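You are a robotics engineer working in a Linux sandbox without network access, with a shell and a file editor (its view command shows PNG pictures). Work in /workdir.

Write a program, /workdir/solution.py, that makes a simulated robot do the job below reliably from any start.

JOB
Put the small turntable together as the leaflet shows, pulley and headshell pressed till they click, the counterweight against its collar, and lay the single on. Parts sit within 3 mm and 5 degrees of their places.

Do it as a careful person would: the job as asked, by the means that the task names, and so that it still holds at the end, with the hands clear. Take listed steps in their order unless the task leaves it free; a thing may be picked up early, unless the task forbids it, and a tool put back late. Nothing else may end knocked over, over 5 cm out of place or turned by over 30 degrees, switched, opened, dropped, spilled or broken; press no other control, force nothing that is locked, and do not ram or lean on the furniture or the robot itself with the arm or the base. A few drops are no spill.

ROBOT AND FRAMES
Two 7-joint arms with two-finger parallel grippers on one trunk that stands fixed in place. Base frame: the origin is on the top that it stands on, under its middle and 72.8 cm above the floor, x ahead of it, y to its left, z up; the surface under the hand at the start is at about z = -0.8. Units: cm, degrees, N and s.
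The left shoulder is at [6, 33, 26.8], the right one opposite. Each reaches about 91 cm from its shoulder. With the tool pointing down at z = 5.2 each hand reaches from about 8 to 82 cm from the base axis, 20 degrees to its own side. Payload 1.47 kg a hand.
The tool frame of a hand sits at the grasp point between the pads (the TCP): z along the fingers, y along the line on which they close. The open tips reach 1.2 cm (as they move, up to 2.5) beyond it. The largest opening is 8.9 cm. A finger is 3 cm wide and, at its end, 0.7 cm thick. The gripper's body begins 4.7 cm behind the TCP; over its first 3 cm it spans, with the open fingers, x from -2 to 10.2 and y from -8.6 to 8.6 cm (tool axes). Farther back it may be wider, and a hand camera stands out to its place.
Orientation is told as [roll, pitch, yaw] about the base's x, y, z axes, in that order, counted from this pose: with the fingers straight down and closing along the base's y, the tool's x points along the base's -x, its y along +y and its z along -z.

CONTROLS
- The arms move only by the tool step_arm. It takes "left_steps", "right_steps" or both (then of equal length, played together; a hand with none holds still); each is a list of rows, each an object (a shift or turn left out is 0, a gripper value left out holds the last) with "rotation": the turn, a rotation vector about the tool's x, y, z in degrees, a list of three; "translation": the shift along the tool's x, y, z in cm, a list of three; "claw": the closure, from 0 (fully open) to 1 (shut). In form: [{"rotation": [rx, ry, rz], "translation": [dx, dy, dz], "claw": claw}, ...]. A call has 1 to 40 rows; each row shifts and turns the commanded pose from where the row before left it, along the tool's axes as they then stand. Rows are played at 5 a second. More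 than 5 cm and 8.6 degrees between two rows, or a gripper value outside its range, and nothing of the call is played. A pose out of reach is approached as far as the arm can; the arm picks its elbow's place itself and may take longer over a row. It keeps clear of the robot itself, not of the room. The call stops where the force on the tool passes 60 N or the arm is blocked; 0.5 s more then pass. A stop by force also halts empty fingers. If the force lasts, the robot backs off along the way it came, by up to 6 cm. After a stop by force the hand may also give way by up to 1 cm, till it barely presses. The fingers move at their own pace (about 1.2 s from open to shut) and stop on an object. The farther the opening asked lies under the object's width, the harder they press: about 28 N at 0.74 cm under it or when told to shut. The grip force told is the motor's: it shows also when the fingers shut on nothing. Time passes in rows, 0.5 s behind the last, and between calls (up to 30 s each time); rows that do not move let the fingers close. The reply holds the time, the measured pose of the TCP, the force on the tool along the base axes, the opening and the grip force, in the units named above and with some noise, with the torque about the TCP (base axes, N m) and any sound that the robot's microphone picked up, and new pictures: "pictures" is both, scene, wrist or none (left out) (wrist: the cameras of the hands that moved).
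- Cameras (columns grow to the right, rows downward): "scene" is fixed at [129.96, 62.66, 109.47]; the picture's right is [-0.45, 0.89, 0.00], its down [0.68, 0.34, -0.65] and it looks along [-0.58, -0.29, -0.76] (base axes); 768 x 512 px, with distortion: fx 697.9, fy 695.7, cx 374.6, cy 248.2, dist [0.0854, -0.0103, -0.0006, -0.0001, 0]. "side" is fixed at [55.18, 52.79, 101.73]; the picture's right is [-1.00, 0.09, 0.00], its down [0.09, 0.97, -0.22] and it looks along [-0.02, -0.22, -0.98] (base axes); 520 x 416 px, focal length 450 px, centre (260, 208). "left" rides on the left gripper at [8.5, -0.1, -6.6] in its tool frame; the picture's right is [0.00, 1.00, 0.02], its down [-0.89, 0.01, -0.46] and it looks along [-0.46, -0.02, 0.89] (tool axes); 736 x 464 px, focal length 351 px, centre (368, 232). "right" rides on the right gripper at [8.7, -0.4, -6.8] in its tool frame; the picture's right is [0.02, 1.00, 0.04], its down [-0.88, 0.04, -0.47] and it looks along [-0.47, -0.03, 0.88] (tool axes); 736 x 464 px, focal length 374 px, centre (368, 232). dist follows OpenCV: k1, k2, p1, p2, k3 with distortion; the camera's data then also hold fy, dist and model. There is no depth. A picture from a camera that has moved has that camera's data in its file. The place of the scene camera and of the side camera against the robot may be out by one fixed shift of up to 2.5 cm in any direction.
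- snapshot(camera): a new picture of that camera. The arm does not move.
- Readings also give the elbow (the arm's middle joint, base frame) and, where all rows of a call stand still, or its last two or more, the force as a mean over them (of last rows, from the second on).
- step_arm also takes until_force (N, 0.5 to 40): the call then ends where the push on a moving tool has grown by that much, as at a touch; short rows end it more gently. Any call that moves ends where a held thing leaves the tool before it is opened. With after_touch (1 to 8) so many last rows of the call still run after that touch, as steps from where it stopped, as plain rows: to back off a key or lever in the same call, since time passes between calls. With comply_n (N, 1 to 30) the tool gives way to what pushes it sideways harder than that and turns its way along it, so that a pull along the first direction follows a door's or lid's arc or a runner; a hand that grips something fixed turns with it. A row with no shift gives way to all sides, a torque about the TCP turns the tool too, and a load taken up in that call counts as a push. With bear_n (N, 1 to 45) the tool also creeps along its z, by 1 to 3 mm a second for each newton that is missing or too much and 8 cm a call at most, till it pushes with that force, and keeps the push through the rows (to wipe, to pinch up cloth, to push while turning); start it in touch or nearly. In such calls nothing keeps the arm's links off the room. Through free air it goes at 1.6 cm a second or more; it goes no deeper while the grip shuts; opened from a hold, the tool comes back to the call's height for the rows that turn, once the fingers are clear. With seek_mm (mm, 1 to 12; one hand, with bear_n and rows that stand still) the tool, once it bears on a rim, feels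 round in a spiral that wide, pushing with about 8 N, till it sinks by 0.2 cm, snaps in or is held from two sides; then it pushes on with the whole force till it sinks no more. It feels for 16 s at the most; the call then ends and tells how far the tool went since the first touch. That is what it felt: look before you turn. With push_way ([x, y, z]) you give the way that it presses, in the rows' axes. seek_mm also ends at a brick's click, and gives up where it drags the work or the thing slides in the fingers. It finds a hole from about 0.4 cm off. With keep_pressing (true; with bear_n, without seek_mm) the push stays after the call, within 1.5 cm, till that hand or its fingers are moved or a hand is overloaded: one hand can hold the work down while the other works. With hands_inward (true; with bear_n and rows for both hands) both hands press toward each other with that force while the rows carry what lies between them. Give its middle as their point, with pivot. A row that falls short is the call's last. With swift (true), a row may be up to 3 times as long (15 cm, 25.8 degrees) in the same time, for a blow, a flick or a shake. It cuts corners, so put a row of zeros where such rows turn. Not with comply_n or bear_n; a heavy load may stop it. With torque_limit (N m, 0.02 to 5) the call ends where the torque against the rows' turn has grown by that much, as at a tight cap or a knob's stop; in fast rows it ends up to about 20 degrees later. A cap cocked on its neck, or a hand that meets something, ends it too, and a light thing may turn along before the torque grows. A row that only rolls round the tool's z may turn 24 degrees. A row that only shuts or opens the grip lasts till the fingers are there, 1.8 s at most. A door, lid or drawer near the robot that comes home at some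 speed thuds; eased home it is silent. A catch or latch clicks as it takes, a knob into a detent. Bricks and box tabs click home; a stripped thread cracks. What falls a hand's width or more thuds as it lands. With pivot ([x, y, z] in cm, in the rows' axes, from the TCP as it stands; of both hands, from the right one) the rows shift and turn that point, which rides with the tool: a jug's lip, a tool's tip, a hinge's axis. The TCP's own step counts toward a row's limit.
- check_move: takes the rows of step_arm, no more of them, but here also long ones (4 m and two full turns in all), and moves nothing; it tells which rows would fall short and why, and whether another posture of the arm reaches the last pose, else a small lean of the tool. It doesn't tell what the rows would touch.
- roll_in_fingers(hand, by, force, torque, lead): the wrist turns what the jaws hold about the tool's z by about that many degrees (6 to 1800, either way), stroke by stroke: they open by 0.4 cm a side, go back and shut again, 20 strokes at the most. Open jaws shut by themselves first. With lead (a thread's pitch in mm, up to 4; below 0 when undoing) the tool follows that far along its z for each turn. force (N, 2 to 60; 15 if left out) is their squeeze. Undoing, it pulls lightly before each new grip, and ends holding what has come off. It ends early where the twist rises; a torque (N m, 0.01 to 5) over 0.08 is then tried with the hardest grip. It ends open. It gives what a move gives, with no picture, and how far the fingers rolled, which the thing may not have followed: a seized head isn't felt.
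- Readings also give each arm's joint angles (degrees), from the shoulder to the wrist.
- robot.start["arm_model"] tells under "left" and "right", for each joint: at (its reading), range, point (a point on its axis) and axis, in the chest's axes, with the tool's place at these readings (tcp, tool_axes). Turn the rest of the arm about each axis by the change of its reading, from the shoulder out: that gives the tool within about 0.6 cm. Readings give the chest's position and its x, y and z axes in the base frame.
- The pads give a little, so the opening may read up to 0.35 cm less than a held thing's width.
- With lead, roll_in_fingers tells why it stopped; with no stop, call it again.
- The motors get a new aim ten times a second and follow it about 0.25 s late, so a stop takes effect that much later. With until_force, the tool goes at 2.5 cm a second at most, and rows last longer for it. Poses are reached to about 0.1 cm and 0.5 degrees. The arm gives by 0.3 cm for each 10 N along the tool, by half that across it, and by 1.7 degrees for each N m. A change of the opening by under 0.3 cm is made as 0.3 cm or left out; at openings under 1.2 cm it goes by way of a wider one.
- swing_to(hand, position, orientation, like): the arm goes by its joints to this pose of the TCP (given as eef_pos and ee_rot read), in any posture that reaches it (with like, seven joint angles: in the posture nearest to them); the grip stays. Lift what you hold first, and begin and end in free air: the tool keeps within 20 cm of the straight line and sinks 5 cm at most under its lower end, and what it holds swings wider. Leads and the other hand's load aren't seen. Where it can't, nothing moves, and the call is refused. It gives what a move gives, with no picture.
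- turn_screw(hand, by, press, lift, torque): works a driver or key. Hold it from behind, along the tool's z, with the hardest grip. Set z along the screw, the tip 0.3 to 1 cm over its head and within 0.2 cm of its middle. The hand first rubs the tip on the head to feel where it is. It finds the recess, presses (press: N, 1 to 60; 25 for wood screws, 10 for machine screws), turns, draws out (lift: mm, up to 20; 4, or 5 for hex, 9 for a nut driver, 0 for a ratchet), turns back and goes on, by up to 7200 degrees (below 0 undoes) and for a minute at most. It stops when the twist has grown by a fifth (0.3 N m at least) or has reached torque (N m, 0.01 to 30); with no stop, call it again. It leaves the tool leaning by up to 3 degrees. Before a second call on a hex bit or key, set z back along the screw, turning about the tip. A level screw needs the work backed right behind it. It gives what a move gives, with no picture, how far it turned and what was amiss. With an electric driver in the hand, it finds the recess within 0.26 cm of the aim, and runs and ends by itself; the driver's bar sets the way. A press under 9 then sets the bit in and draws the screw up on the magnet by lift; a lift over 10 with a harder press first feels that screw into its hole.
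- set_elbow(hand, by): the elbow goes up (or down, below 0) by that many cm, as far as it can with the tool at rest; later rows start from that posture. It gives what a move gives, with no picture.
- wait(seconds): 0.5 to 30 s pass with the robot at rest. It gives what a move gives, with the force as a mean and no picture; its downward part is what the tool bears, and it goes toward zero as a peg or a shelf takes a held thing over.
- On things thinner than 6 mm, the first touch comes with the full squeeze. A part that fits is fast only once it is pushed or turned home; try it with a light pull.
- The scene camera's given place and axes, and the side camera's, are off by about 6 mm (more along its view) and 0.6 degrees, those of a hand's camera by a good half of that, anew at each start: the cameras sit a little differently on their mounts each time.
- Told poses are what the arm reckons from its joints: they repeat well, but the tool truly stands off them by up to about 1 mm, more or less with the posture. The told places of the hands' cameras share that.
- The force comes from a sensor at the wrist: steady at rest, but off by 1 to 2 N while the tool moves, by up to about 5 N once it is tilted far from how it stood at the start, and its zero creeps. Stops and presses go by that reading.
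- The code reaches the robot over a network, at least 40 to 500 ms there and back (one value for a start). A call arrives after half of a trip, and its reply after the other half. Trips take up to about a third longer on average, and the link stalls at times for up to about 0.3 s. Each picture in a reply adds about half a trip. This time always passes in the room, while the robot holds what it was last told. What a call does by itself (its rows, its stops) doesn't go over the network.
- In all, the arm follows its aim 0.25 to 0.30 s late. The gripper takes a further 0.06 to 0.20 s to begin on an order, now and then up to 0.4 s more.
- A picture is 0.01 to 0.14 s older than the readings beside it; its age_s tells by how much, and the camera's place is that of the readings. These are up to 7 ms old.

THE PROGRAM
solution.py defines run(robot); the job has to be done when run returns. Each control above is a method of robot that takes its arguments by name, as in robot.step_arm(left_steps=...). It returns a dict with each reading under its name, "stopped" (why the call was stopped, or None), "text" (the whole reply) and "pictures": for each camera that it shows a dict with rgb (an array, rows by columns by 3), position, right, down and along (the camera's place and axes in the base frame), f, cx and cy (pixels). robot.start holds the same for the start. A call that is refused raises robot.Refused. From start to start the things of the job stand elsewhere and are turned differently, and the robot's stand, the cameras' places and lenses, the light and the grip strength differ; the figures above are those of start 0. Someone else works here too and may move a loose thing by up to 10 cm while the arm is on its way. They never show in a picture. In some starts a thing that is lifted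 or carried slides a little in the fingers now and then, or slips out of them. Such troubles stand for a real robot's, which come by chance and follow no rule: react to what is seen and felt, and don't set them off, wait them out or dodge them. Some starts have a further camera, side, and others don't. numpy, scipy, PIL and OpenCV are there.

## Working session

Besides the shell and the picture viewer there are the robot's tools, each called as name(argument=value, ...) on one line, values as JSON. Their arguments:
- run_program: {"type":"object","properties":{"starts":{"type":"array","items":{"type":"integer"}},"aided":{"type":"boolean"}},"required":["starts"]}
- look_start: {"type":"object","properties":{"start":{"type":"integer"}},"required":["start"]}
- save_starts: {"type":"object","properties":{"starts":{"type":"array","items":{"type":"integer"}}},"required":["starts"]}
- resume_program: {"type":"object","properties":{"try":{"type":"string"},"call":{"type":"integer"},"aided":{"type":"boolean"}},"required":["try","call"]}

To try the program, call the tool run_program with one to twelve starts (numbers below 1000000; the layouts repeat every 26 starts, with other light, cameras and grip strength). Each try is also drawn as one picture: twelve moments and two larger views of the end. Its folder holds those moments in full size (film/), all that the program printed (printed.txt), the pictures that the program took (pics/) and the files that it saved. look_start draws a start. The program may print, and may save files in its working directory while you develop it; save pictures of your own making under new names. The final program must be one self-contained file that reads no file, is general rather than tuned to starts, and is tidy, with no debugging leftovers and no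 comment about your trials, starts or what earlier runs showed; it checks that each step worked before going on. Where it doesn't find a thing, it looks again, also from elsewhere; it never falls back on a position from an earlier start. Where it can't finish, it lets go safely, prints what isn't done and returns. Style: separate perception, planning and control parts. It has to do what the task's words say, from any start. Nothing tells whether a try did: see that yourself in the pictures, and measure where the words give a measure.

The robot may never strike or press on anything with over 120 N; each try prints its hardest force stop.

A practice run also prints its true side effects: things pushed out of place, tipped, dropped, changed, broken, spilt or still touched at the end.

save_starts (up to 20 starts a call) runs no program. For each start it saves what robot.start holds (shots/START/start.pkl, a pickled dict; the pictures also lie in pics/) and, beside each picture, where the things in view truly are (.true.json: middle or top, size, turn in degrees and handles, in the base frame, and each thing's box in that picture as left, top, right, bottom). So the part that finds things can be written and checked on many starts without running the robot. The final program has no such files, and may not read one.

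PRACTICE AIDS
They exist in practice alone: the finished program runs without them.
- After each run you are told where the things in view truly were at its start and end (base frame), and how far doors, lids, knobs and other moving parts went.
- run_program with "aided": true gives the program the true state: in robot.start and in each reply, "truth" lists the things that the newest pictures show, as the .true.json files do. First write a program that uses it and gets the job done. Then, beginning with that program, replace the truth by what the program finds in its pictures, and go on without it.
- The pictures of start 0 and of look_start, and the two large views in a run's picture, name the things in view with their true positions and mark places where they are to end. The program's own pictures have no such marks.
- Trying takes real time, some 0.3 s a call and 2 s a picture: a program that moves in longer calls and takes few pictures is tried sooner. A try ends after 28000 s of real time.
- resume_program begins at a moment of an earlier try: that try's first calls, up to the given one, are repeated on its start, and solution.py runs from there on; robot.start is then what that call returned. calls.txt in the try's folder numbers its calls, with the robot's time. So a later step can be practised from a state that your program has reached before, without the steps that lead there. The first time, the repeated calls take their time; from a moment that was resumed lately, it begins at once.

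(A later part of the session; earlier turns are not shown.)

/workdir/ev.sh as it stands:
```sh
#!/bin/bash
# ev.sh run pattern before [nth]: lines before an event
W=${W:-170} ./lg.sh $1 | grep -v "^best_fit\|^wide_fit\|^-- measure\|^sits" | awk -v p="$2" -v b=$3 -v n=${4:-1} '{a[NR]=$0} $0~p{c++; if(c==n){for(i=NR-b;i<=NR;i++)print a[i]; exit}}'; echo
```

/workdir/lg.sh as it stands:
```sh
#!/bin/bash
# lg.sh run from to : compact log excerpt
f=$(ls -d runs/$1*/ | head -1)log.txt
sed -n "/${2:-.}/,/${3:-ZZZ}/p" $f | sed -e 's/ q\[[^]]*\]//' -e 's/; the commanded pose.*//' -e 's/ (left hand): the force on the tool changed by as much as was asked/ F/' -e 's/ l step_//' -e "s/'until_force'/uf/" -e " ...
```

run_program(starts=[53,54,55,56,31,58,59,60,61,62,63,64], aided=true)

```text
start 53: the program ran to its end; ended at 787 s after 340 calls; force stops 0; side effects: none; picture: runs/033_start53/film.png
truly, at the start (base frame, cm): turntable plinth middle [54.4, 13.3, 5.2], turned -170.0 degrees; idler wheel middle [26.5, 29.2, 0.8], turned 129.0 degrees; platter hub middle [78.4, 32.3, 2.9], turned 0.0 degrees; teal platter middle [30.1, 14.4, 3.0], turned 53.0 degrees; tone arm middle [18.1, 19.2, 4.4], turned 180.0 degrees; counterweight middle [43.5, 29.3, 1.5], turned 180.0 degrees; centre adaptor middle [56.2, 29.6, 1.0], turned 62.0 degrees; vinyl single middle [80.1, 14.1, 2.9], turned 169.0 degrees; motor pulley middle [47.6, 31.4, 1.0], turned -2.0 degrees; headshell middle [33.1, 28.2, 1.4], turned 24.0 degrees; leaflet middle [50.4, -13.3, 12.7], turned 171.0 degrees; red work board middle [54.3, 18.0, 2.7], turned 180.0 degrees
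truly, at the end (base frame, cm): turntable plinth middle [54.4, 13.0, 5.2], turned -169.0 degrees; idler wheel middle [60.8, 16.7, 6.7], turned -167.0 degrees; platter hub middle [57.9, 13.6, 7.1], turned 22.0 degrees; teal platter middle [57.9, 13.6, 8.1], turned 106.0 degrees; tone arm middle [45.5, 9.1, 8.6], turned -169.0 degrees; counterweight middle [46.7, 2.8, 9.5], turned -169.0 degrees; centre adaptor middle [57.9, 13.6, 9.3], turned 51.0 degrees; vinyl single middle [57.9, 13.6, 8.7], turned 106.0 degrees; motor pulley middle [62.3, 18.3, 6.6], turned 42.0 degrees; headshell middle [43.1, 18.1, 9.4], turned -169.0 degrees; red work board middle [54.4, 17.9, 2.7], turned 180.0 degrees; leaflet middle [50.4, -13.3, 12.7], turned 171.0 degrees
The turntable is put together.

start 54: the program ran to its end; ended at 663 s after 317 calls; force stops 0; side effects: none; picture: runs/033_start54/film.png
truly, at the start (base frame, cm): turntable plinth middle [53.5, 18.2, 5.3], turned -163.0 degrees; idler wheel middle [55.8, 37.2, 0.9], turned 162.0 degrees; platter hub middle [79.5, 38.2, 3.0], turned 153.0 degrees; teal platter middle [29.2, 18.1, 3.1], turned 101.0 degrees; tone arm middle [17.0, 22.3, 4.5], turned -177.0 degrees; counterweight middle [41.7, 33.7, 1.6], turned -177.0 degrees; centre adaptor middle [71.5, 39.6, 0.8], turned 79.0 degrees; vinyl single middle [79.1, 20.5, 3.0], turned 15.0 degrees; motor pulley middle [47.7, 36.2, 1.1], turned -124.0 degrees; headshell middle [31.2, 31.7, 1.5], turned -88.0 degrees; leaflet middle [53.8, -4.3, 12.8], turned -178.0 degrees; red work board middle [53.2, 23.1, 2.8], turned -177.0 degrees
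truly, at the end (base frame, cm): turntable plinth middle [53.4, 18.2, 5.3], turned -163.0 degrees; idler wheel middle [59.4, 22.5, 6.8], turned -157.0 degrees; platter hub middle [56.8, 19.2, 7.2], turned 174.0 degrees; teal platter middle [56.8, 19.2, 8.2], turned 154.0 degrees; tone arm middle [44.9, 13.3, 8.7], turned -163.0 degrees; counterweight middle [46.8, 7.2, 9.6], turned -163.0 degrees; centre adaptor middle [56.7, 19.2, 9.4], turned 120.0 degrees; vinyl single middle [56.7, 19.2, 8.8], turned -6.0 degrees; motor pulley middle [60.7, 24.3, 6.7], turned -83.0 degrees; headshell middle [41.5, 22.0, 9.5], turned -163.0 degrees; red work board middle [53.1, 23.0, 2.8], turned -177.0 degrees; leaflet middle [53.8, -4.3, 12.8], turned -178.0 degrees
counterweight: it is not where it was
The turntable is put together.

start 55: the program ran to its end; ended at 549 s after 283 calls; force stops 0; side effects: none; picture: runs/033_start55/film.png
truly, at the start (base frame, cm): turntable plinth middle [57.2, 10.0, 5.2], turned 170.0 degrees; idler wheel middle [49.7, 33.8, -0.1], turned 36.0 degrees; platter hub middle [79.2, 25.9, 2.9], turned 179.0 degrees; teal platter middle [34.3, 11.8, 3.0], turned 12.0 degrees; tone arm middle [22.4, 16.8, 4.3], turned 179.0 degrees; counterweight middle [47.8, 26.5, 1.4], turned 179.0 degrees; centre adaptor middle [69.7, 25.0, 1.0], turned -62.0 degrees; vinyl single middle [84.3, 10.8, 2.8], turned -4.0 degrees; motor pulley middle [53.3, 26.0, 1.0], turned -41.0 degrees; headshell middle [39.0, 25.3, 1.3], turned -142.0 degrees; leaflet middle [57.3, -15.3, 12.6], turned 175.0 degrees; red work board middle [58.5, 15.1, 2.6], turned 179.0 degrees
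truly, at the end (base frame, cm): turntable plinth middle [57.2, 10.0, 5.2], turned 170.0 degrees; idler wheel middle [64.4, 11.1, 6.7], turned -10.0 degrees; platter hub middle [60.7, 9.4, 7.1], turned -156.0 degrees; teal platter middle [60.7, 9.4, 8.1], turned -8.0 degrees; tone arm middle [47.5, 9.5, 8.5], turned 169.0 degrees; counterweight middle [46.3, 3.2, 9.4], turned 169.0 degrees; centre adaptor middle [60.7, 9.4, 9.3], turned -79.0 degrees; vinyl single middle [60.7, 9.5, 8.6], turned -61.0 degrees; motor pulley middle [66.5, 12.1, 6.6], turned -3.0 degrees; headshell middle [48.5, 18.8, 9.3], turned 169.0 degrees; red work board middle [58.6, 15.1, 2.6], turned 179.0 degrees; leaflet middle [57.3, -15.3, 12.6], turned 175.0 degrees
The turntable is put together.

start 56: the simulator could not run this start; take another

start 31: the program ran to its end; ended at 587 s after 308 calls; force stops 0; side effects: none; picture: runs/033_start31/film.png
truly, at the start (base frame, cm): turntable plinth middle [58.5, 12.6, 5.4], turned 172.0 degrees; idler wheel middle [60.6, 29.6, 1.0], turned 97.0 degrees; platter hub middle [83.4, 32.2, 3.1], turned 179.0 degrees; teal platter middle [35.5, 12.8, 3.2], turned 128.0 degrees; tone arm middle [23.3, 17.1, 4.6], turned -178.0 degrees; counterweight middle [48.2, 28.3, 1.7], turned -178.0 degrees; centre adaptor middle [69.2, 29.0, 1.2], turned 153.0 degrees; vinyl single middle [85.5, 14.7, 3.1], turned 2.0 degrees; motor pulley middle [57.4, 28.1, 1.2], turned -134.0 degrees; headshell middle [39.1, 30.3, 1.6], turned 84.0 degrees; leaflet middle [62.4, -15.7, 12.9], turned -172.0 degrees; red work board middle [59.5, 17.5, 2.9], turned -178.0 degrees
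truly, at the end (base frame, cm): turntable plinth middle [58.4, 13.0, 5.4], turned 172.0 degrees; idler wheel middle [65.6, 14.4, 6.9], turned 46.0 degrees; platter hub middle [61.9, 12.5, 7.3], turned -132.0 degrees; teal platter middle [61.9, 12.5, 8.3], turned 118.0 degrees; tone arm middle [48.7, 12.1, 8.8], turned 172.0 degrees; counterweight middle [47.8, 5.8, 9.7], turned 172.0 degrees; centre adaptor middle [61.9, 12.5, 9.5], turned 140.0 degrees; vinyl single middle [61.9, 12.6, 8.9], turned -56.0 degrees; motor pulley middle [67.6, 15.4, 6.8], turned -133.0 degrees; headshell middle [49.3, 21.4, 9.6], turned 172.0 degrees; red work board middle [59.4, 17.8, 2.9], turned -178.0 degrees; leaflet middle [62.4, -15.7, 12.9], turned -172.0 degrees
idler: it is not where it was
idler: it does not sit
The turntable is put together.

start 58: the program ran to its end; ended at 698 s after 368 calls; force stops 0; side effects: none; picture: runs/033_start58/film.png
truly, at the start (base frame, cm): turntable plinth middle [55.1, 10.8, 5.3], turned 174.0 degrees; idler wheel middle [57.2, 30.0, 0.9], turned -36.0 degrees; platter hub middle [77.4, 33.0, 2.1], turned -178.0 degrees; teal platter middle [32.4, 13.3, 3.1], turned 82.0 degrees; tone arm middle [20.5, 18.5, 4.5], turned 178.0 degrees; counterweight middle [46.2, 27.8, 1.6], turned 178.0 degrees; centre adaptor middle [69.6, 26.0, 1.1], turned 33.0 degrees; vinyl single middle [82.3, 11.5, 2.9], turned -168.0 degrees; motor pulley middle [48.9, 29.9, 1.1], turned 99.0 degrees; headshell middle [35.3, 28.2, 1.4], turned -20.0 degrees; leaflet middle [51.4, -16.4, 12.7], turned 177.0 degrees; red work board middle [56.7, 16.2, 2.7], turned 178.0 degrees
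truly, at the end (base frame, cm): turntable plinth middle [55.1, 10.7, 5.3], turned 174.0 degrees; idler wheel middle [62.3, 12.4, 6.8], turned -11.0 degrees; platter hub middle [58.6, 10.4, 7.2], turned -85.0 degrees; teal platter middle [58.6, 10.4, 8.2], turned 69.0 degrees; tone arm middle [45.5, 9.6, 8.7], turned 174.0 degrees; counterweight middle [44.8, 3.2, 9.5], turned 174.0 degrees; centre adaptor middle [58.6, 10.4, 9.4], turned 16.0 degrees; vinyl single middle [58.6, 10.5, 8.7], turned 176.0 degrees; motor pulley middle [64.2, 13.5, 6.7], turned 78.0 degrees; headshell middle [45.8, 18.9, 9.4], turned 174.0 degrees; red work board middle [56.7, 16.2, 2.7], turned 178.0 degrees; leaflet middle [51.4, -16.4, 12.7], turned 177.0 degrees
The turntable is put together.

start 59: the program ran to its end; ended at 1012 s after 561 calls; force stops 0; side effects: deck hub on the floor; deck single on the floor; picture: runs/033_start59/film.png
truly, at the start (base frame, cm): turntable plinth middle [56.4, 17.7, 4.9], turned 178.0 degrees; idler wheel middle [57.0, 37.1, 0.2], turned 79.0 degrees; platter hub middle [63.9, 31.5, 2.6], turned -123.0 degrees; teal platter middle [33.6, 18.0, 2.7], turned -138.0 degrees; tone arm middle [21.7, 23.0, 4.1], turned 179.0 degrees; counterweight middle [47.1, 32.8, 1.2], turned 179.0 degrees; centre adaptor middle [85.4, 37.3, 0.3], turned -103.0 degrees; vinyl single middle [83.6, 17.4, 2.6], turned 14.0 degrees; motor pulley middle [50.3, 31.9, 0.7], turned 150.0 degrees; headshell middle [38.1, 31.4, 1.1], turned 115.0 degrees; leaflet middle [44.0, -9.8, 12.4], turned -176.0 degrees; red work board middle [57.9, 21.5, 2.4], turned 179.0 degrees
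truly, at the end (base frame, cm): turntable plinth middle [56.4, 17.6, 4.9], turned 178.0 degrees; idler wheel middle [63.4, 19.7, 6.5], turned -11.0 degrees; platter hub middle [93.9, 91.2, -70.8], turned 56.0 degrees; teal platter middle [54.8, 21.5, 6.0], turned -91.0 degrees; tone arm middle [46.8, 15.7, 8.3], turned 179.0 degrees; counterweight middle [46.7, 9.3, 9.2], turned 178.0 degrees; centre adaptor middle [59.4, 17.3, 8.2], turned 164.0 degrees; vinyl single middle [25.4, 95.0, -72.8], turned 126.0 degrees; motor pulley middle [65.3, 21.0, 6.3], turned -166.0 degrees; headshell middle [46.4, 25.0, 9.1], turned 179.0 degrees; leaflet middle [44.0, -9.8, 12.4], turned -176.0 degrees; red work board middle [57.9, 21.4, 2.4], turned 179.0 degrees
truly, parts that move: white player clock key slides from 0 (shut) to 3 (open) mm: -0 at the start, -0 to -0 on the way, -0 at the end; clock reset key slides from 0 (shut) to 3 (open) mm: -0 at the start, -0 to -0 on the way, -0 at the end
headshell: the plinth is not where it was
single: it is not to be seen in its seat
single: it is not to be seen in its seat
single: it is not to be seen
single: it is not to be seen
single: it is not to be seen
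single: it is not to be seen
single: it is not to be seen
single: it is not to be seen
single: it is not to be seen
Not fitted: single.

start 60: the program ran to its end; ended at 764 s after 378 calls; force stops 0; side effects: none; picture: runs/033_start60/film.png
truly, at the start (base frame, cm): turntable plinth middle [57.3, 9.9, 5.4], turned -170.0 degrees; idler wheel middle [33.1, 24.1, 1.0], turned -85.0 degrees; platter hub middle [78.0, 25.5, 3.1], turned 168.0 degrees; teal platter middle [34.2, 11.4, 3.2], turned -95.0 degrees; tone arm middle [22.7, 17.3, 4.5], turned 175.0 degrees; counterweight middle [48.0, 27.3, 1.6], turned 103.0 degrees; centre adaptor middle [55.3, 25.5, 1.2], turned -75.0 degrees; vinyl single middle [84.0, 6.7, 3.0], turned 1.0 degrees; motor pulley middle [53.5, 31.4, 0.3], turned 143.0 degrees; headshell middle [39.0, 27.1, 1.5], turned 143.0 degrees; leaflet middle [56.1, -18.8, 12.8], turned 176.0 degrees; red work board middle [58.6, 12.9, 2.8], turned 175.0 degrees
truly, at the end (base frame, cm): turntable plinth middle [56.9, 10.1, 5.4], turned -171.0 degrees; idler wheel middle [63.4, 13.6, 6.9], turned -31.0 degrees; platter hub middle [60.4, 10.7, 7.3], turned -124.0 degrees; teal platter middle [60.4, 10.7, 8.3], turned -97.0 degrees; tone arm middle [47.9, 6.5, 8.7], turned -171.0 degrees; counterweight middle [48.9, 0.2, 9.6], turned -172.0 degrees; centre adaptor middle [60.4, 10.7, 9.5], turned -79.0 degrees; vinyl single middle [60.4, 10.8, 8.8], turned -45.0 degrees; motor pulley middle [65.0, 15.1, 6.8], turned -176.0 degrees; headshell middle [45.7, 15.6, 9.5], turned -171.0 degrees; red work board middle [58.5, 13.0, 2.8], turned 175.0 degrees; leaflet middle [56.1, -18.8, 12.8], turned 176.0 degrees
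tone arm: it did not go on
headshell: it did not go on
The turntable is put together.

start 61: the simulator could not run this start; take another

start 62: the program ran to its end; ended at 577 s after 304 calls; force stops 0; side effects: none; picture: runs/033_start62/film.png
truly, at the start (base frame, cm): turntable plinth middle [55.6, 16.9, 4.9], turned -166.0 degrees; idler wheel middle [73.8, 26.5, 0.5], turned -40.0 degrees; platter hub middle [82.1, 31.3, 2.6], turned -56.0 degrees; teal platter middle [32.7, 13.3, 2.7], turned -133.0 degrees; tone arm middle [20.3, 16.9, 4.1], turned -174.0 degrees; counterweight middle [44.4, 29.5, 1.2], turned -174.0 degrees; centre adaptor middle [69.8, 32.2, 0.7], turned 167.0 degrees; vinyl single middle [82.4, 18.1, 2.6], turned -8.0 degrees; motor pulley middle [50.0, 29.1, 0.7], turned -20.0 degrees; headshell middle [36.6, 28.0, 1.1], turned -154.0 degrees; leaflet middle [50.9, -13.9, 12.4], turned 176.0 degrees; red work board middle [56.4, 19.4, 2.4], turned -174.0 degrees
truly, at the end (base frame, cm): turntable plinth middle [55.6, 16.9, 4.9], turned -165.0 degrees; idler wheel middle [61.7, 21.0, 6.4], turned 31.0 degrees; platter hub middle [59.0, 17.8, 6.8], turned -56.0 degrees; teal platter middle [59.0, 17.8, 7.8], turned -131.0 degrees; tone arm middle [47.0, 12.4, 8.3], turned -165.0 degrees; counterweight middle [48.6, 6.2, 9.2], turned -165.0 degrees; centre adaptor middle [59.0, 17.8, 9.0], turned 158.0 degrees; vinyl single middle [59.0, 17.9, 8.4], turned -59.0 degrees; motor pulley middle [63.2, 22.7, 6.3], turned 101.0 degrees; headshell middle [43.9, 21.2, 9.1], turned -165.0 degrees; red work board middle [56.4, 19.4, 2.4], turned -174.0 degrees; leaflet middle [50.9, -13.9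, 12.4], turned 176.0 degrees
The turntable is put together.

start 63: the program ran to its end; ended at 595 s after 332 calls; force stops 0; side effects: none; picture: runs/033_start63/film.png
truly, at the start (base frame, cm): turntable plinth middle [54.2, 10.8, 5.5], turned 177.0 degrees; idler wheel middle [54.6, 33.7, 0.2], turned 145.0 degrees; platter hub middle [85.7, 26.4, 3.2], turned -175.0 degrees; teal platter middle [30.8, 13.2, 3.3], turned -76.0 degrees; tone arm middle [19.2, 19.0, 4.6], turned 175.0 degrees; counterweight middle [45.2, 27.1, 1.7], turned 175.0 degrees; centre adaptor middle [63.0, 26.1, 1.3], turned -25.0 degrees; vinyl single middle [80.6, 9.2, 3.1], turned 157.0 degrees; motor pulley middle [59.2, 25.9, 1.3], turned 37.0 degrees; headshell middle [36.2, 30.1, 1.6], turned -82.0 degrees; leaflet middle [43.8, -14.6, 12.9], turned 169.0 degrees; red work board middle [55.2, 15.1, 2.9], turned 175.0 degrees
truly, at the end (base frame, cm): turntable plinth middle [54.2, 10.7, 5.5], turned 178.0 degrees; idler wheel middle [61.2, 12.8, 7.0], turned 118.0 degrees; platter hub middle [57.7, 10.6, 7.4], turned -148.0 degrees; teal platter middle [57.7, 10.5, 8.4], turned -82.0 degrees; tone arm middle [44.6, 8.9, 8.8], turned 177.0 degrees; counterweight middle [44.3, 2.4, 9.7], turned 177.0 degrees; centre adaptor middle [57.7, 10.6, 9.6], turned -35.0 degrees; vinyl single middle [57.7, 10.7, 8.9], turned 104.0 degrees; headshell middle [44.4, 18.3, 9.6], turned 177.0 degrees; red work board middle [55.2, 15.0, 2.9], turned 175.0 degrees; leaflet middle [43.8, -14.6, 12.9], turned 169.0 degrees
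truly, parts that move: white player clock key slides from 0 (shut) to 3 (open) mm: -0 at the start, -0 to -0 on the way, -0 at the end; clock reset key slides from 0 (shut) to 3 (open) mm: -0 at the start, -0 to -0 on the way, -0 at the end; black player clock key slides from 0 (shut) to 3 (open) mm: -0 at the start, -0 to -0 on the way, -0 at the end
The turntable is put together.

start 64: the simulator could not run this start; take another
```

```bash
cd /workdir; ls runs | grep 033; ls runs/033_start56 runs/033_start61 2>&1 | head; W=200 ./lg.sh 033_start59 "attempt 0 single" "attempt 2 single" | grep -v "^-- measure" | head -120
```

```text
033_start31
033_start53
033_start54
033_start55
033_start56
033_start58
033_start59
033_start60
033_start61
033_start62
033_start63
033_start64
runs/033_start56:
log.txt
pics
printed.txt
solution.py

runs/033_start61:
log.txt
pics
printed.txt
==== -- attempt 0 single @310
sits: False [-5.6  23.66] 
-- take single @310
plan_picking: grasp 0 side 41 cost 0.0 (4s)
  #311 568.4 1  p[59.22,18.93,14.61] r[0.0,21.5,118.2] F[0.4,0.3,0.1] w4.03 
  #312 572.9 18  p[73.33,25.19,8.72] r[55.8,0.1,-139.2] F[0.5,-0.2,0.4] w4.03 
best_fit: 0.88 single [83.67 17.38  2.55] tilt 0.1 yaw -49.3 ERR [-0.03  0.08 -0.05] (tilt 0 yaw 14.0) 
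track_part: single [83.67 17.38  2.55] tilt 0.0 yaw -49.3 ERR [-0.03  0.08 -0.05] (tilt 0 yaw 14.0) 
  #314 574.8 1  p[73.36,25.16,8.66] r[56.0,0.1,-139.2] F[0.8,0.1,0.2] w2.24 
  #315 576.4 4  p[75.89,26.49,5.64] r[56.0,0.1,-139.2] F[0.9,-0.1,0.7] w2.24 
best_fit: 0.84 single [83.67 17.38  2.56] tilt 0.1 yaw -49.3 ERR [-0.03  0.08 -0.04] (tilt 0 yaw 14.0) 
track_part: single [83.67 17.37  2.55] tilt 0.0 yaw -49.3 ERR [-0.03  0.07 -0.05] (tilt 0 yaw 14.0) 
  #317 578.3 1  p[75.87,26.49,5.64] r[56.0,0.1,-139.2] F[0.9,-0.2,0.4] w2.24 
  #318 579.3 1  p[75.93,26.41,5.73] r[56.0,0.1,-139.2] F[0.5,-0.1,0.4] w2.24 
  ~ single [83.7, 17.3, 2.6] -> [84.0, 16.9, 3.0] 14.0 9
  #319 584.7 22 {uf: 7} p[78.01,24.04,5.65] r[75.0,-0.2,-139.3] F[0.7,-0.2,0.1] w2.24 
  #320 586.3 1  p[78.0,24.02,5.68] r[75.0,-0.2,-139.4] F[0.8,-0.4,0.2] w0.17 
  #321 587.6 3  p[78.0,24.02,5.68] r[75.0,-0.2,-139.4] F[0.9,-0.6,0.4] w0.17 
  ~ single [84.0, 16.8, 3.2] -> [84.1, 16.6, 10.7] 14.0 0
  #322 590.1 8  p[77.92,24.08,10.73] r[90.1,0.1,-139.6] F[0.3,0.0,-0.5] w0.17 
-- offer single @322
  ~ single [84.1, 16.6, 10.7] -> [59.8, 17.1, 13.5] -38.0 5
  #324 594.7 10  p[61.83,26.55,14.41] r[85.0,-0.3,168.5] F[0.1,0.3,0.3] w0.17 
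  #325 596.0 l swing 0  p[61.78,26.5,14.39] r[84.9,-0.4,168.5] F[0.2,0.0,0.2] w0.17 
best_fit: 0.43 single [59.88 17.49 13.52] tilt 5.1 yaw -101.5 ERR [0.18 0.39 0.02] (tilt 5 yaw -38.0) 
wide_fit: 0.92 single [59.77 17.01 13.44] tilt 5.8 yaw -101.5 ERR [ 0.07 -0.09 -0.06] (tilt 5 yaw -38.0) 
measure_load: single [59.77 17.01 13.44] tilt 5.8 yaw -101.5 ERR [ 0.07 -0.09 -0.06] (tilt 5 yaw -38.0) | held [-0.08 -0.09  9.75] [0.   1.   0.01] 
  ~ single [59.7, 17.1, 13.5] -> [59.9, 17.6, 10.9] -38.0 5
  #327 598.1 3  p[61.94,26.99,11.7] r[85.8,-0.1,168.5] F[0.5,0.2,0.4] w0.17 
best_fit: 0.92 single [59.9  17.5  10.88] tilt 4.9 yaw -101.5 ERR [-0.   -0.1  -0.02] (tilt 5 yaw -38.0) 
wide_fit: 0.92 single [59.89 17.5  10.9 ] tilt 4.9 yaw -101.5 ERR [-0.01 -0.1  -0.  ] (tilt 5 yaw -38.0) 
measure_load: single [59.89 17.5  10.9 ] tilt 4.9 yaw -101.5 ERR [-0.01 -0.1  -0.  ] (tilt 5 yaw -38.0) | held [-0.11 -0.09  9.74] [0.   1.   0.01] 
  ~ single [59.9, 17.6, 10.9] -> [59.9, 17.6, 10.4] -38.0 5
  #329 600.0 2  p[61.95,26.99,11.21] r[85.8,-0.2,168.5] F[0.3,0.2,0.2] w0.17 
  #330 601.0 1  p[62.02,27.06,11.23] r[85.8,-0.2,168.5] F[0.1,0.3,0.1] w0.17 
  #331 602.0 1  p[62.07,26.95,11.2] r[85.3,0.2,168.0] F[0.3,0.3,0.1] w0.17 
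  #332 603.0 1  p[62.02,27.04,11.18] r[85.6,-0.2,168.5] F[0.5,0.1,-0.1] w0.17 
  #333 603.9 1  p[62.01,27.03,11.18] r[85.6,-0.2,168.5] F[0.6,0.0,-0.2] w0.17 
-- push_home single @333
  #334 605.3 3  p[62.01,27.03,11.18] r[85.6,-0.2,168.5] F[0.6,0.0,-0.2] w0.17 
  ~ single [59.9, 17.6, 10.4] -> [59.8, 17.2, 9.6] -38.0 5
  #335 607.5 7  p[61.87,26.61,10.37] r[85.6,-0.2,168.5] F[0.2,0.4,0.0] w0.17 
  ~ single [59.8, 17.2, 9.6] -> [60.0, 18.0, 9.6] -38.0 4
  #336 616.6 40 {uf: 4} p[62.03,27.45,10.36] r[86.0,0.1,168.4] F[0.2,-0.1,-0.2] w0.17 
  #337 617.7 1  p[62.02,27.45,10.37] r[85.9,0.1,168.5] F[0.1,-0.1,-0.2] w0.17 
to_go: 0.67 
  ~ single [60.0, 18.0, 9.6] -> [60.0, 18.0, 9.0] -38.0 3
  #338 620.7 11 {uf: 4} p[62.05,27.43,9.58] r[86.2,0.1,168.5] F[0.7,-0.1,1.5] w0.17 
wide_fit: 0.91 single [60.   17.94  8.96] tilt 3.6 yaw -101.5 ERR [ 0.   -0.06 -0.04] (tilt 3 yaw -38.0) 
  #340 622.3 1  p[62.05,27.43,9.59] r[86.1,0.1,168.4] F[0.7,-0.2,1.3] w0.17 
-- let_go single @340
  ~ single [60.0, 18.0, 9.0] -> [59.3, 18.1, 8.8] -43.0 11
  #341 623.8 1  p[62.05,27.43,9.57] r[86.2,0.1,168.4] F[0.7,-0.2,0.6] w0.73 
  ~ single [59.3, 18.1, 8.8] -> [57.3, 22.6, 8.5] -64.0 15
  #342 626.0 7  p[62.77,31.36,9.86] r[86.2,0.1,168.5] F[0.6,0.4,0.3] w0.73 
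wide_fit: 0.11 single [59.86 17.65  8.32] tilt 0.5 yaw 178.4 ERR [ 2.56 -4.85 -0.18] (tilt 15 yaw -64.0) 
!! single: it is not to be seen in its seat
==== -- attempt 1 single @343
  #344 630.3 l wait 0 {'seconds': 2} p[62.77,31.33,9.85] r[86.2,0.1,168.4] F[0.6,0.5,0.2] w0.77 
  ~ single [57.3, 22.5, 8.5] -> [55.8, 19.8, 7.9] -88.0 17
  #346 634.6 15  p[64.48,13.86,35.74] r[-5.9,3.8,140.3] F[0.4,-0.2,0.0] w0.73 
  #347 636.8 1  p[64.48,13.83,35.7] r[-5.9,3.8,140.3] F[0.3,-0.2,0.0] w8.89 
  #349 639.9 9  p[55.62,19.73,35.96] r[0.1,24.9,-169.9] F[0.8,0.1,0.2] w8.89 
  #351 643.5 10  p[63.42,29.49,33.37] r[0.4,-10.1,-120.2] F[0.2,0.2,-0.1] w8.89 
  #352 645.0 l swing 0  p[63.46,29.41,33.26] r[-0.2,-9.8,-120.1] F[0.4,0.3,0.2] w8.89 
best_fit: 0.66 plinth [56.37 17.53  4.87] tilt 0.4 yaw 178.4 ERR [-0.03 -0.07 -0.03] (tilt 0 yaw 178.0) 
best_fit: 0.24 single [59.67 17.79  7.93] tilt 10.2 yaw 178.6 ERR [ 3.87 -2.01  0.03] (tilt 17 yaw -88.0) 
best_fit: 0.91 single [55.81 19.74  7.83] tilt 17.0 yaw 0.4 ERR [ 0.01 -0.06 -0.07] (tilt 17 yaw -88.0) 
find_disc: single single [55.81 19.74  7.83] tilt 17.0 yaw 0.4 ERR [ 0.01 -0.06 -0.07] (tilt 17 yaw -88.0) 
sits: False [-0.45  4.6 ] 
-- take single @353
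plan_picking: grasp 0 side -21 cost 0.1 (4s)
  #354 652.5 1  p[63.47,29.41,33.23] r[-0.2,-9.8,-120.1] F[0.3,0.1,0.1] w4.03 
  #355 656.4 15  p[55.91,32.77,13.62] r[52.9,16.7,158.6] F[0.1,0.2,0.7] w4.03 
best_fit: 0.84 single [55.91 19.74  7.89] tilt 16.8 yaw -110.3 ERR [ 0.11 -0.06 -0.01] (tilt 17 yaw -88.0) 
track_part: single [55.91 19.74  7.89] tilt 16.8 yaw -110.3 ERR [ 0.11 -0.06 -0.01] (tilt 17 yaw -88.0) 
  #357 658.3 1  p[55.86,32.76,13.57] r[52.8,16.6,158.7] F[0.4,0.2,0.3] w2.24 
  #358 659.7 3  p[59.17,31.0,11.5] r[52.9,16.6,158.6] F[0.4,0.3,0.6] w2.24 
best_fit: 0.84 single [55.9  19.74  7.9 ] tilt 16.8 yaw -110.3 ERR [ 0.1  -0.06  0.  ] (tilt 17 yaw -88.0) 
track_part: single [55.9  19.74  7.9 ] tilt 16.8 yaw -110.3 ERR [ 0.1  -0.06  0.  ] (tilt 17 yaw -88.0) 
  #360 661.4 1  p[59.16,31.04,11.54] r[52.8,16.6,158.7] F[0.6,0.4,0.6] w2.24 
  ~ single [55.8, 19.8, 7.9] -> [55.5, 18.6, 8.0] -84.0 21
  #361 666.5 22 {uf: 7} p[58.07,28.03,11.4] r[71.3,16.6,158.9] F[0.2,0.3,0.5] w2.24 
  ~ single [55.5, 18.6, 8.0] -> [55.5, 18.5, 8.4] -82.0 24
  #362 667.9 1  p[58.01,28.13,11.38] r[71.7,16.2,159.0] F[0.5,0.0,0.6] w0.17 
  #363 669.3 3  p[58.01,28.13,11.39] r[71.7,16.2,159.0] F[0.3,0.0,0.2] w0.17 
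  ~ single [55.5, 18.5, 8.4] -> [55.2, 18.1, 18.6] -83.0 1
  #364 672.0 10  p[58.16,28.19,18.78] r[89.7,0.1,161.4] F[0.8,0.0,0.2] w0.17 
-- offer single @364
  ~ single [55.2, 18.1, 18.5] -> [60.0, 16.1, 13.1] -76.0 7
  #366 675.6 4  p[61.71,26.42,14.32] r[84.9,-0.2,168.4] F[0.6,0.2,0.4] w0.17 
best_fit: 0.36 single [59.86 17.45 13.5 ] tilt 5.1 yaw -101.6 ERR [-0.14  1.35  0.4 ] (tilt 7 yaw -76.0) 
wide_fit: 0.91 single [59.97 15.98 13.11] tilt 7.2 yaw -101.6 ERR [-0.03 -0.12  0.01] (tilt 7 yaw -76.0) 
measure_load: single [59.97 15.98 13.11] tilt 7.2 yaw -101.6 ERR [-0.03 -0.12  0.01] (tilt 7 yaw -76.0) | held [ 0.4  -0.27 10.64] [0.   1.   0.04] 
  ~ single [60.0, 16.1, 13.1] -> [59.9, 17.7, 10.9] -76.0 5
  #368 677.9 3  p[61.62,28.06,11.7] r[87.2,-0.2,168.4] F[0.3,0.3,-0.4] w0.17 
best_fit: 0.91 single [59.86 17.55 10.89] tilt 4.9 yaw -101.6 ERR [-0.04 -0.15 -0.01] (tilt 5 yaw -76.0) 
wide_fit: 0.92 single [59.87 17.57 10.85] tilt 5.3 yaw -101.6 ERR [-0.03 -0.13 -0.05] (tilt 5 yaw -76.0) 
measure_load: single [59.87 17.57 10.85] tilt 5.3 yaw -101.6 ERR [-0.03 -0.13 -0.05] (tilt 5 yaw -76.0) | held [ 0.4  -0.32 10.66] [0.   1.   0.04] 
  ~ single [59.9, 17.7, 10.9] -> [59.9, 17.7, 10.3] -76.0 5
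  #370 679.9 2  p[61.6,28.04,11.16] r[87.2,-0.1,168.4] F[0.7,0.4,-0.3] w0.17 
-- push_home single @370
  #371 681.2 3  p[61.6,28.04,11.14] r[87.2,-0.2,168.4] F[0.5,0.4,-0.2] w0.17 
  ~ single [59.9, 17.7, 10.3] -> [59.8, 17.3, 9.5] -76.0 5
  #372 683.4 7  p[61.51,27.68,10.28] r[87.8,-0.2,168.4] F[0.6,0.3,0.6] w0.17 
  ~ single [59.8, 17.3, 9.5] -> [60.0, 18.1, 9.4] -76.0 5
  #373 692.2 40 {uf: 4} p[61.68,28.48,10.28] r[87.8,-0.2,168.3] F[0.4,-0.3,0.1] w0.17 
  #374 693.2 1  p[61.68,28.5,10.29] r[87.8,-0.2,168.4] F[0.4,-0.3,0.1] w0.17 
to_go: 0.65 
  ~ single [60.0, 18.1, 9.4] -> [59.9, 18.1, 9.1] -76.0 2
  #375 696.0 10 {uf: 4} p[61.64,28.45,9.54] r[87.9,-0.2,168.4] F[0.3,0.2,0.7] w0.17 
wide_fit: 0.91 single [59.9  17.99  9.11] tilt 2.7 yaw -101.6 ERR [-0.   -0.11  0.01] (tilt 2 yaw -76.0) 
-- let_go single @376
  #377 698.1 1  p[61.64,28.45,9.52] r[87.7,0.0,168.4] F[0.5,0.0,0.7] w0.59 
  ~ single [59.8, 18.1, 8.9] -> [49.7, 30.6, 4.7] -91.0 21
  #378 700.3 7  p[62.52,32.41,9.68] r[87.7,0.0,168.4] F[1.1,0.5,0.4] w0.59 
  ~ single [49.7, 30.6, 4.7] -> [42.7, 42.0, -1.3] -83.0 19
wide_fit: 0.12 single [59.78 17.67  8.3 ] tilt 0.4 yaw 178.4 ERR [ 17.08 -24.33   9.6 ] (tilt 19 yaw -83.0) 
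!! single: it is not to be seen in its seat
==== -- attempt 2 single @379
```

View /workdir/runs/033_start59/film.png

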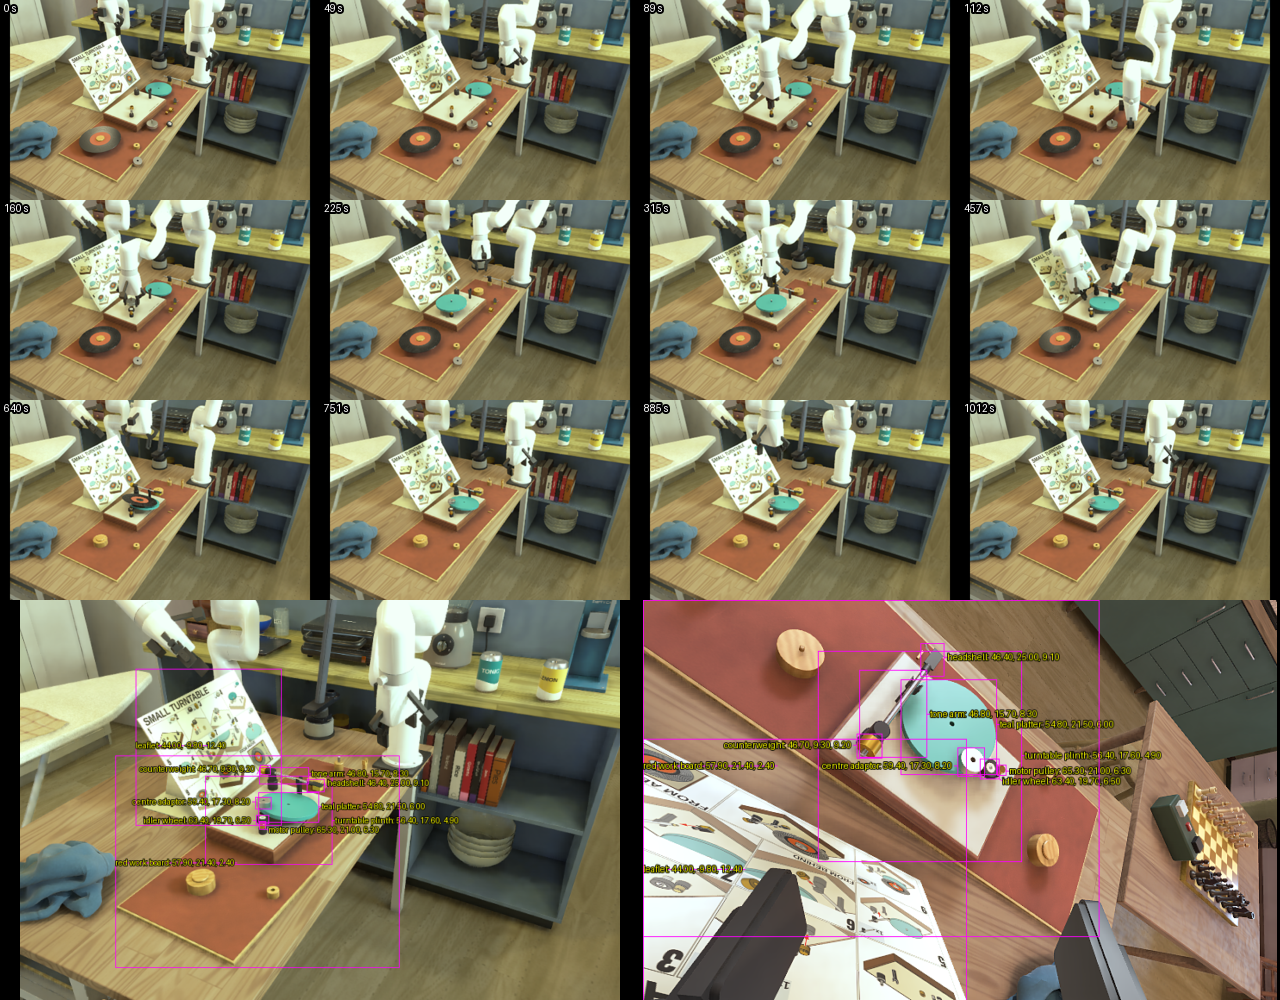

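```bash
cd /workdir; for s in 56 61 64; do echo "== $s"; wc -l runs/033_start$s/log.txt; tail -3 runs/033_start$s/log.txt | cut -c1-220; cat runs/033_start$s/printed.txt; done; grep "snap right" runs/033_start59/log.txt | sed -n '8,22p' | tr '\n' ' '; cat /tmp/v.py; W=160 ./lg.sh 033_start59 "push_home adaptor" "attempt 0 single"
```

```text
== 56
536 runs/033_start56/log.txt
  #262 427.1 l step_ 1  p[46.16,22.24,11.13] r[-0.1,1.1,100.6] F[0.4,3.3,-0.1] w1.56 q[17,0,-2,138,1,41,-66] 
  #263 428.1 l step_ 1  p[46.16,22.24,11.13] r[-0.1,1.1,100.6] F[0.4,3.3,-0.1] w1.56 q[17,0,-2,138,1,41,-66] 
  #264 429.1 l step_ 1  p[46.13,22.21,11.15] r[0.0,0.9,100.7] F[-0.2,5.2,0.0] w1.56 q[17,0,-2,138,1,41,-66] 
headshell: it did not go on
== 61
373 runs/033_start61/log.txt
  #186 350.1 l step_ 10 {'until_force': 7} p[45.46,28.64,3.46] r[-0.2,0.1,-94.4] F[0.4,-0.1,0.0] w3.6 q[9,8,-3,144,1,28,91] 
  #187 351.6 l step_ 1  p[45.45,28.64,3.47] r[0.3,0.2,-94.4] F[0.0,0.2,-0.2] w2.4 q[9,8,-3,144,0,27,92] 
  #188 353.1 l step_ 3  p[45.45,28.64,3.47] r[0.3,0.2,-94.4] F[-0.2,0.2,0.1] w2.4 q[9,8,-3,144,0,27,92] 
== 64
324 runs/033_start64/log.txt
  #164 269.4 l step_ 29  p[27.64,10.34,32.35] r[-34.3,-1.8,-108.6] F[0.3,0.7,0.2] w3.96 q[11,-6,24,108,14,110,106] 
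  #165 270.6 l swing 0  p[27.73,10.68,32.59] r[-34.6,-2.2,-108.6] F[0.1,0.0,0.0] w3.96 q[34,-6,2,108,12,110,107] 
  #166 273.9 l step_ 13  p[19.95,13.34,15.27] r[0.1,20.0,-84.3] F[0.2,0.0,1.0] w3.96 q[39,-26,22,152,1,71,153] 
idler: it is not where it was
  #323 snap right v62   #326 snap right v63   #328 snap right v64   #339 snap right v65   #343 snap right v66   #345 snap right v67   #365 snap right v73   #367 snap right v74   #369 snap right v75   #376 snap right v76   #379 snap right v77   #381 snap right v78   #408 snap right v90   #434 snap right v102   #458 snap right v114 exec(open('/workdir/dev/off.py').read())
V,ST=views_of(sys.argv[1])
ims=[cv2.resize(np.ascontiguousarray(V[int(i)].rgb if hasattr(V[0],'rgb') else V[int(i)].smooth).astype(np.uint8),(552,348)) for i in sys.argv[2:]]
while len(ims)%2: ims.append(ims[0]*0)
cv2.imwrite('/tmp/v.png',np.vstack([np.hstack(ims[i:i+2]) for i in range(0,len(ims),2)])[...,::-1])
-- push_home adaptor @305
  #306 555.0 3  p[59.93,17.58,12.4] r[0.0,21.5,118.3] F[0.1,0.1,0.1] w3.6 
to_go: 1.36 
  ~ adaptor [60.0, 17.5, 10.2] -> [59.9, 17.6, 8.6] 162.0 1
  #307 559.4 18 {uf: 4} p[59.86,17.68,10.82] r[0.0,21.5,118.3] F[0.3,-0.2,-0.1] w3.6 
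to_go: -0.23 
to_go: -0.23 
-- let_go adaptor @307
  ~ adaptor [59.9, 17.6, 8.6] -> [59.9, 17.6, 8.3] 163.0 10
  #308 560.9 1  p[59.93,17.61,10.86] r[0.0,21.5,118.2] F[0.5,-0.2,0.5] w4.65 
  #309 563.0 7  p[59.21,18.97,14.52] r[0.0,21.5,118.3] F[0.5,-0.1,0.2] w4.65 
wide_fit: 0.60 adaptor [59.97 17.44  8.6 ] tilt 0.5 yaw 178.4 ERR [ 0.07 -0.16  0.3 ] (tilt 10 yaw 163.0) 
sits: True [-0.28  0.05] 
==== -- attempt 0 single @310
```

```bash
cd /workdir && grep -n "~ platter\|~ hub\|^!!\|^====" runs/033_start59/log.txt | sed -n '10,50p' | cut -c1-120; ./ev.sh 033_start59 "plinth is not where" 12; grep -n "snap" runs/033_start59/log.txt | awk '{print $2,$4,$5}' | sed -n '38,66p' | tr '\n' ';'
```

```text
219:==== -- attempt 0 platter @109
236:  ~ platter [33.6, 18.0, 2.7] -> [33.7, 17.9, 3.1] -139.0 8
238:  ~ platter [33.7, 17.9, 3.1] -> [33.7, 17.7, 3.4] -140.0 15
241:  ~ platter [33.7, 17.7, 3.4] -> [33.6, 17.6, 10.5] -139.0 0
245:  ~ platter [33.6, 17.6, 10.4] -> [59.9, 17.6, 13.2] -148.0 0
252:  ~ platter [59.8, 17.6, 13.2] -> [60.0, 17.7, 10.5] -148.0 0
259:  ~ platter [60.0, 17.7, 10.5] -> [60.0, 17.7, 10.1] -148.0 0
264:  ~ platter [60.0, 17.7, 10.1] -> [59.9, 17.6, 7.8] -148.0 0
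275:==== -- attempt 0 tone arm @135
337:==== -- attempt 0 counterweight @164
413:==== -- attempt 0 headshell @200
493:  ~ hub [59.9, 17.5, 6.8] -> [93.9, 91.2, -70.8] 56.0 138
494:  ~ platter [59.9, 17.5, 7.8] -> [54.9, 21.8, 6.0] -93.0 10
518:!! headshell: the plinth is not where it was
519:==== -- attempt 1 headshell @271
534:==== -- attempt 0 adaptor @280
598:==== -- attempt 0 single @310
663:!! single: it is not to be seen in its seat
664:==== -- attempt 1 single @343
738:!! single: it is not to be seen in its seat
739:==== -- attempt 2 single @379
774:!! single: it is not to be seen
775:==== -- attempt 3 single @406
807:!! single: it is not to be seen
808:==== -- attempt 4 single @432
839:!! single: it is not to be seen
840:==== -- attempt 5 single @456
873:!! single: it is not to be seen
874:==== -- attempt 6 single @483
907:!! single: it is not to be seen
908:==== -- attempt 7 single @509
939:!! single: it is not to be seen
940:==== -- attempt 8 single @533
974:!! single: it is not to be seen
976:!! Not fitted: single.
  #261 466.6 1  p[47.09,24.19,11.32] r[0.4,14.4,88.5] F[0.4,18.7,1.3] w1.61 
  #262 467.5 1  p[47.1,24.18,11.32] r[0.4,14.3,88.6] F[0.4,20.3,1.4] w1.61 
  #263 468.6 1  p[47.05,24.08,11.38] r[0.4,14.2,88.7] F[0.6,19.4,1.0] w1.61 heard: snap
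  #264 470.4 5  p[47.07,24.13,11.39] r[0.5,14.2,88.7] F[0.1,-2.5,-0.6] w1.61 
  #265 473.0 r step_ 9  p[55.34,7.95,13.16] r[-14.6,-3.7,-149.7] F[0.0,-0.1,-0.7] w0.0 
  #266 477.9 r step_ 20  p[49.18,-7.7,35.35] r[40.8,39.8,-39.5] F[0.3,-0.4,-2.7] w0.0 
  #267 480.1 r step_ 1  p[49.19,-7.72,35.34] r[40.7,39.8,-39.5] F[0.5,-0.3,-2.3] w8.89 
  #268 481.1 1  p[47.08,24.14,11.33] r[0.5,14.2,88.7] F[-0.1,-2.7,-0.3] w1.61 
-- let_go headshell @268
  ~ headshell [46.4, 25.0, 9.4] -> [46.4, 25.0, 9.1] 179.0 90
  #269 482.3 1  p[47.1,24.29,11.44] r[0.5,14.2,88.7] F[0.0,0.2,0.2] w2.55 
  #270 484.9 7  p[47.17,25.29,15.28] r[0.5,14.2,88.7] F[0.1,-0.4,0.2] w2.55 
!! headshell: the plinth is not where it was

#153 left v38;#155 left v39;#164 left v40;#169 left v41;#172 left v42;#180 left v43;#182 left v44;#200 left v45;#205 left v46;#208 left v47;#215 left v48;#217 left v49;#263 l step_;#271 left v50;#273 right v51;#276 left v52;#278 left v53;#280 left v54;#283 left v55;#286 left v56;#298 left v57;#300 left v58;#310 left v59;#313 left v60;#316 left v61;#323 right v62;#326 right v63;#328 right v64;#339 right v65;
```

```bash
cd /workdir && sed -n '468,500p' runs/033_start59/log.txt | sed -e 's/ q\[[^]]*\]//' -e 's/; the commanded pose.*//' | cut -c1-190; python3 /tmp/v.py 033_start59 48 49 50 51
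```

```text
to_go: 0.11 
  #229 370.3 l step_ 1  p[47.21,24.49,11.02] r[0.6,15.2,87.6] F[-0.5,2.8,0.9] w1.61 
  #230 371.4 l step_ 1  p[47.2,24.48,11.03] r[0.6,15.2,87.7] F[0.3,3.5,0.7] w1.61 
  #231 372.9 l step_ 1  p[47.19,24.47,11.05] r[0.5,15.1,87.7] F[0.3,5.8,0.7] w1.61 
  #232 391.9 r step_ 1  p[49.24,-7.66,35.28] r[40.5,39.7,-39.9] F[0.6,0.1,-2.4] w0.0 
  #233 397.3 r step_ 20  p[55.47,7.99,13.21] r[-14.2,-3.7,-149.7] F[-0.2,-0.1,-0.2] w0.0 
  #234 398.7 r step_ 3  p[55.48,8.0,13.22] r[-14.2,-3.7,-149.7] F[-0.1,-0.1,-0.2] w0.0 
  #235 403.6 r step_ 22 {'until_force': 4} p[54.31,9.23,6.7] r[-14.2,-3.7,-149.6] F[-0.5,-0.2,0.7] w0.0 stopped in row 21 (right hand): the force on the tool changed by as much as was asked
  #236 404.6 r step_ 1  p[54.35,9.26,6.7] r[-14.2,-3.6,-149.7] F[-2.1,-1.7,4.5] w0.0 
  #237 405.6 r step_ 1  p[54.35,9.26,6.69] r[-14.2,-3.4,-149.7] F[-3.0,-2.9,7.3] w0.0 
  #238 406.6 r step_ 1  p[54.34,9.25,6.68] r[-14.3,-3.0,-149.6] F[-1.9,-1.1,9.8] w0.0 
  #239 407.6 r step_ 1  p[54.34,9.25,6.68] r[-14.3,-2.9,-149.6] F[-4.3,-3.0,14.4] w0.0 
  #240 408.6 r step_ 1  p[54.32,9.24,6.66] r[-14.4,-2.4,-149.6] F[-3.6,-2.1,18.0] w0.0 
  #241 409.6 r step_ 1  p[54.32,9.23,6.66] r[-14.4,-2.2,-149.6] F[-3.3,-2.4,20.0] w0.0 
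  #242 410.6 r step_ 1  p[54.31,9.22,6.65] r[-14.4,-1.9,-149.6] F[-3.8,-3.0,23.9] w0.0 
  #243 411.5 r step_ 1  p[54.33,9.22,6.66] r[-14.4,-1.7,-149.6] F[-4.5,-3.6,27.8] w0.0 
  #244 412.5 r step_ 1  p[54.32,9.21,6.65] r[-14.4,-1.3,-149.6] F[-2.4,-2.3,28.9] w0.0 
  #245 413.5 r step_ 1  p[54.31,9.2,6.64] r[-14.5,-1.0,-149.6] F[-3.3,-2.3,32.3] w0.0 
  #246 415.0 r step_ 1  p[54.3,9.19,6.63] r[-14.5,-0.7,-149.6] F[-4.0,-2.8,36.7] w0.0 
to_go: 0.08 
  #247 415.9 l step_ 1  p[47.17,24.4,11.12] r[0.5,15.0,87.8] F[0.4,3.1,0.3] w1.61 
  #248 416.9 l step_ 1  p[47.16,24.4,11.13] r[0.5,15.0,87.8] F[0.2,3.1,0.3] w1.61 
  #249 417.9 l step_ 1  p[47.19,24.4,11.08] r[0.5,14.9,87.8] F[-0.5,5.3,0.7] w1.61 
  #250 418.9 l step_ 1  p[47.16,24.39,11.13] r[0.5,14.9,87.9] F[0.1,5.6,0.6] w1.61 
  #251 426.5 l step_ 1  p[47.18,24.36,11.16] r[0.5,14.8,88.0] F[-0.1,7.3,0.6] w1.61 
  ~ hub [59.9, 17.5, 6.8] -> [93.9, 91.2, -70.8] 56.0 138
  ~ platter [59.9, 17.5, 7.8] -> [54.9, 21.8, 6.0] -93.0 10
  #252 457.2 l step_ 1  p[47.16,24.3,11.15] r[0.4,14.8,88.1] F[0.2,8.0,0.9] w1.61 heard: thud, thud
  #253 458.7 l step_ 1  p[47.17,24.29,11.14] r[0.4,14.8,88.1] F[0.1,9.7,1.3] w1.61 
  #254 459.6 l step_ 1  p[47.13,24.28,11.2] r[0.4,14.7,88.2] F[0.3,9.7,0.8] w1.61 
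  #255 460.6 l step_ 1  p[47.14,24.27,11.19] r[0.4,14.6,88.2] F[0.2,11.4,1.2] w1.61 
  #256 461.6 l step_ 1  p[47.07,24.25,11.27] r[0.4,14.6,88.3] F[0.8,11.8,0.4] w1.61 
  #257 462.6 l step_ 1  p[47.13,24.25,11.23] r[0.4,14.5,88.3] F[0.5,13.7,0.9] w1.61 
```

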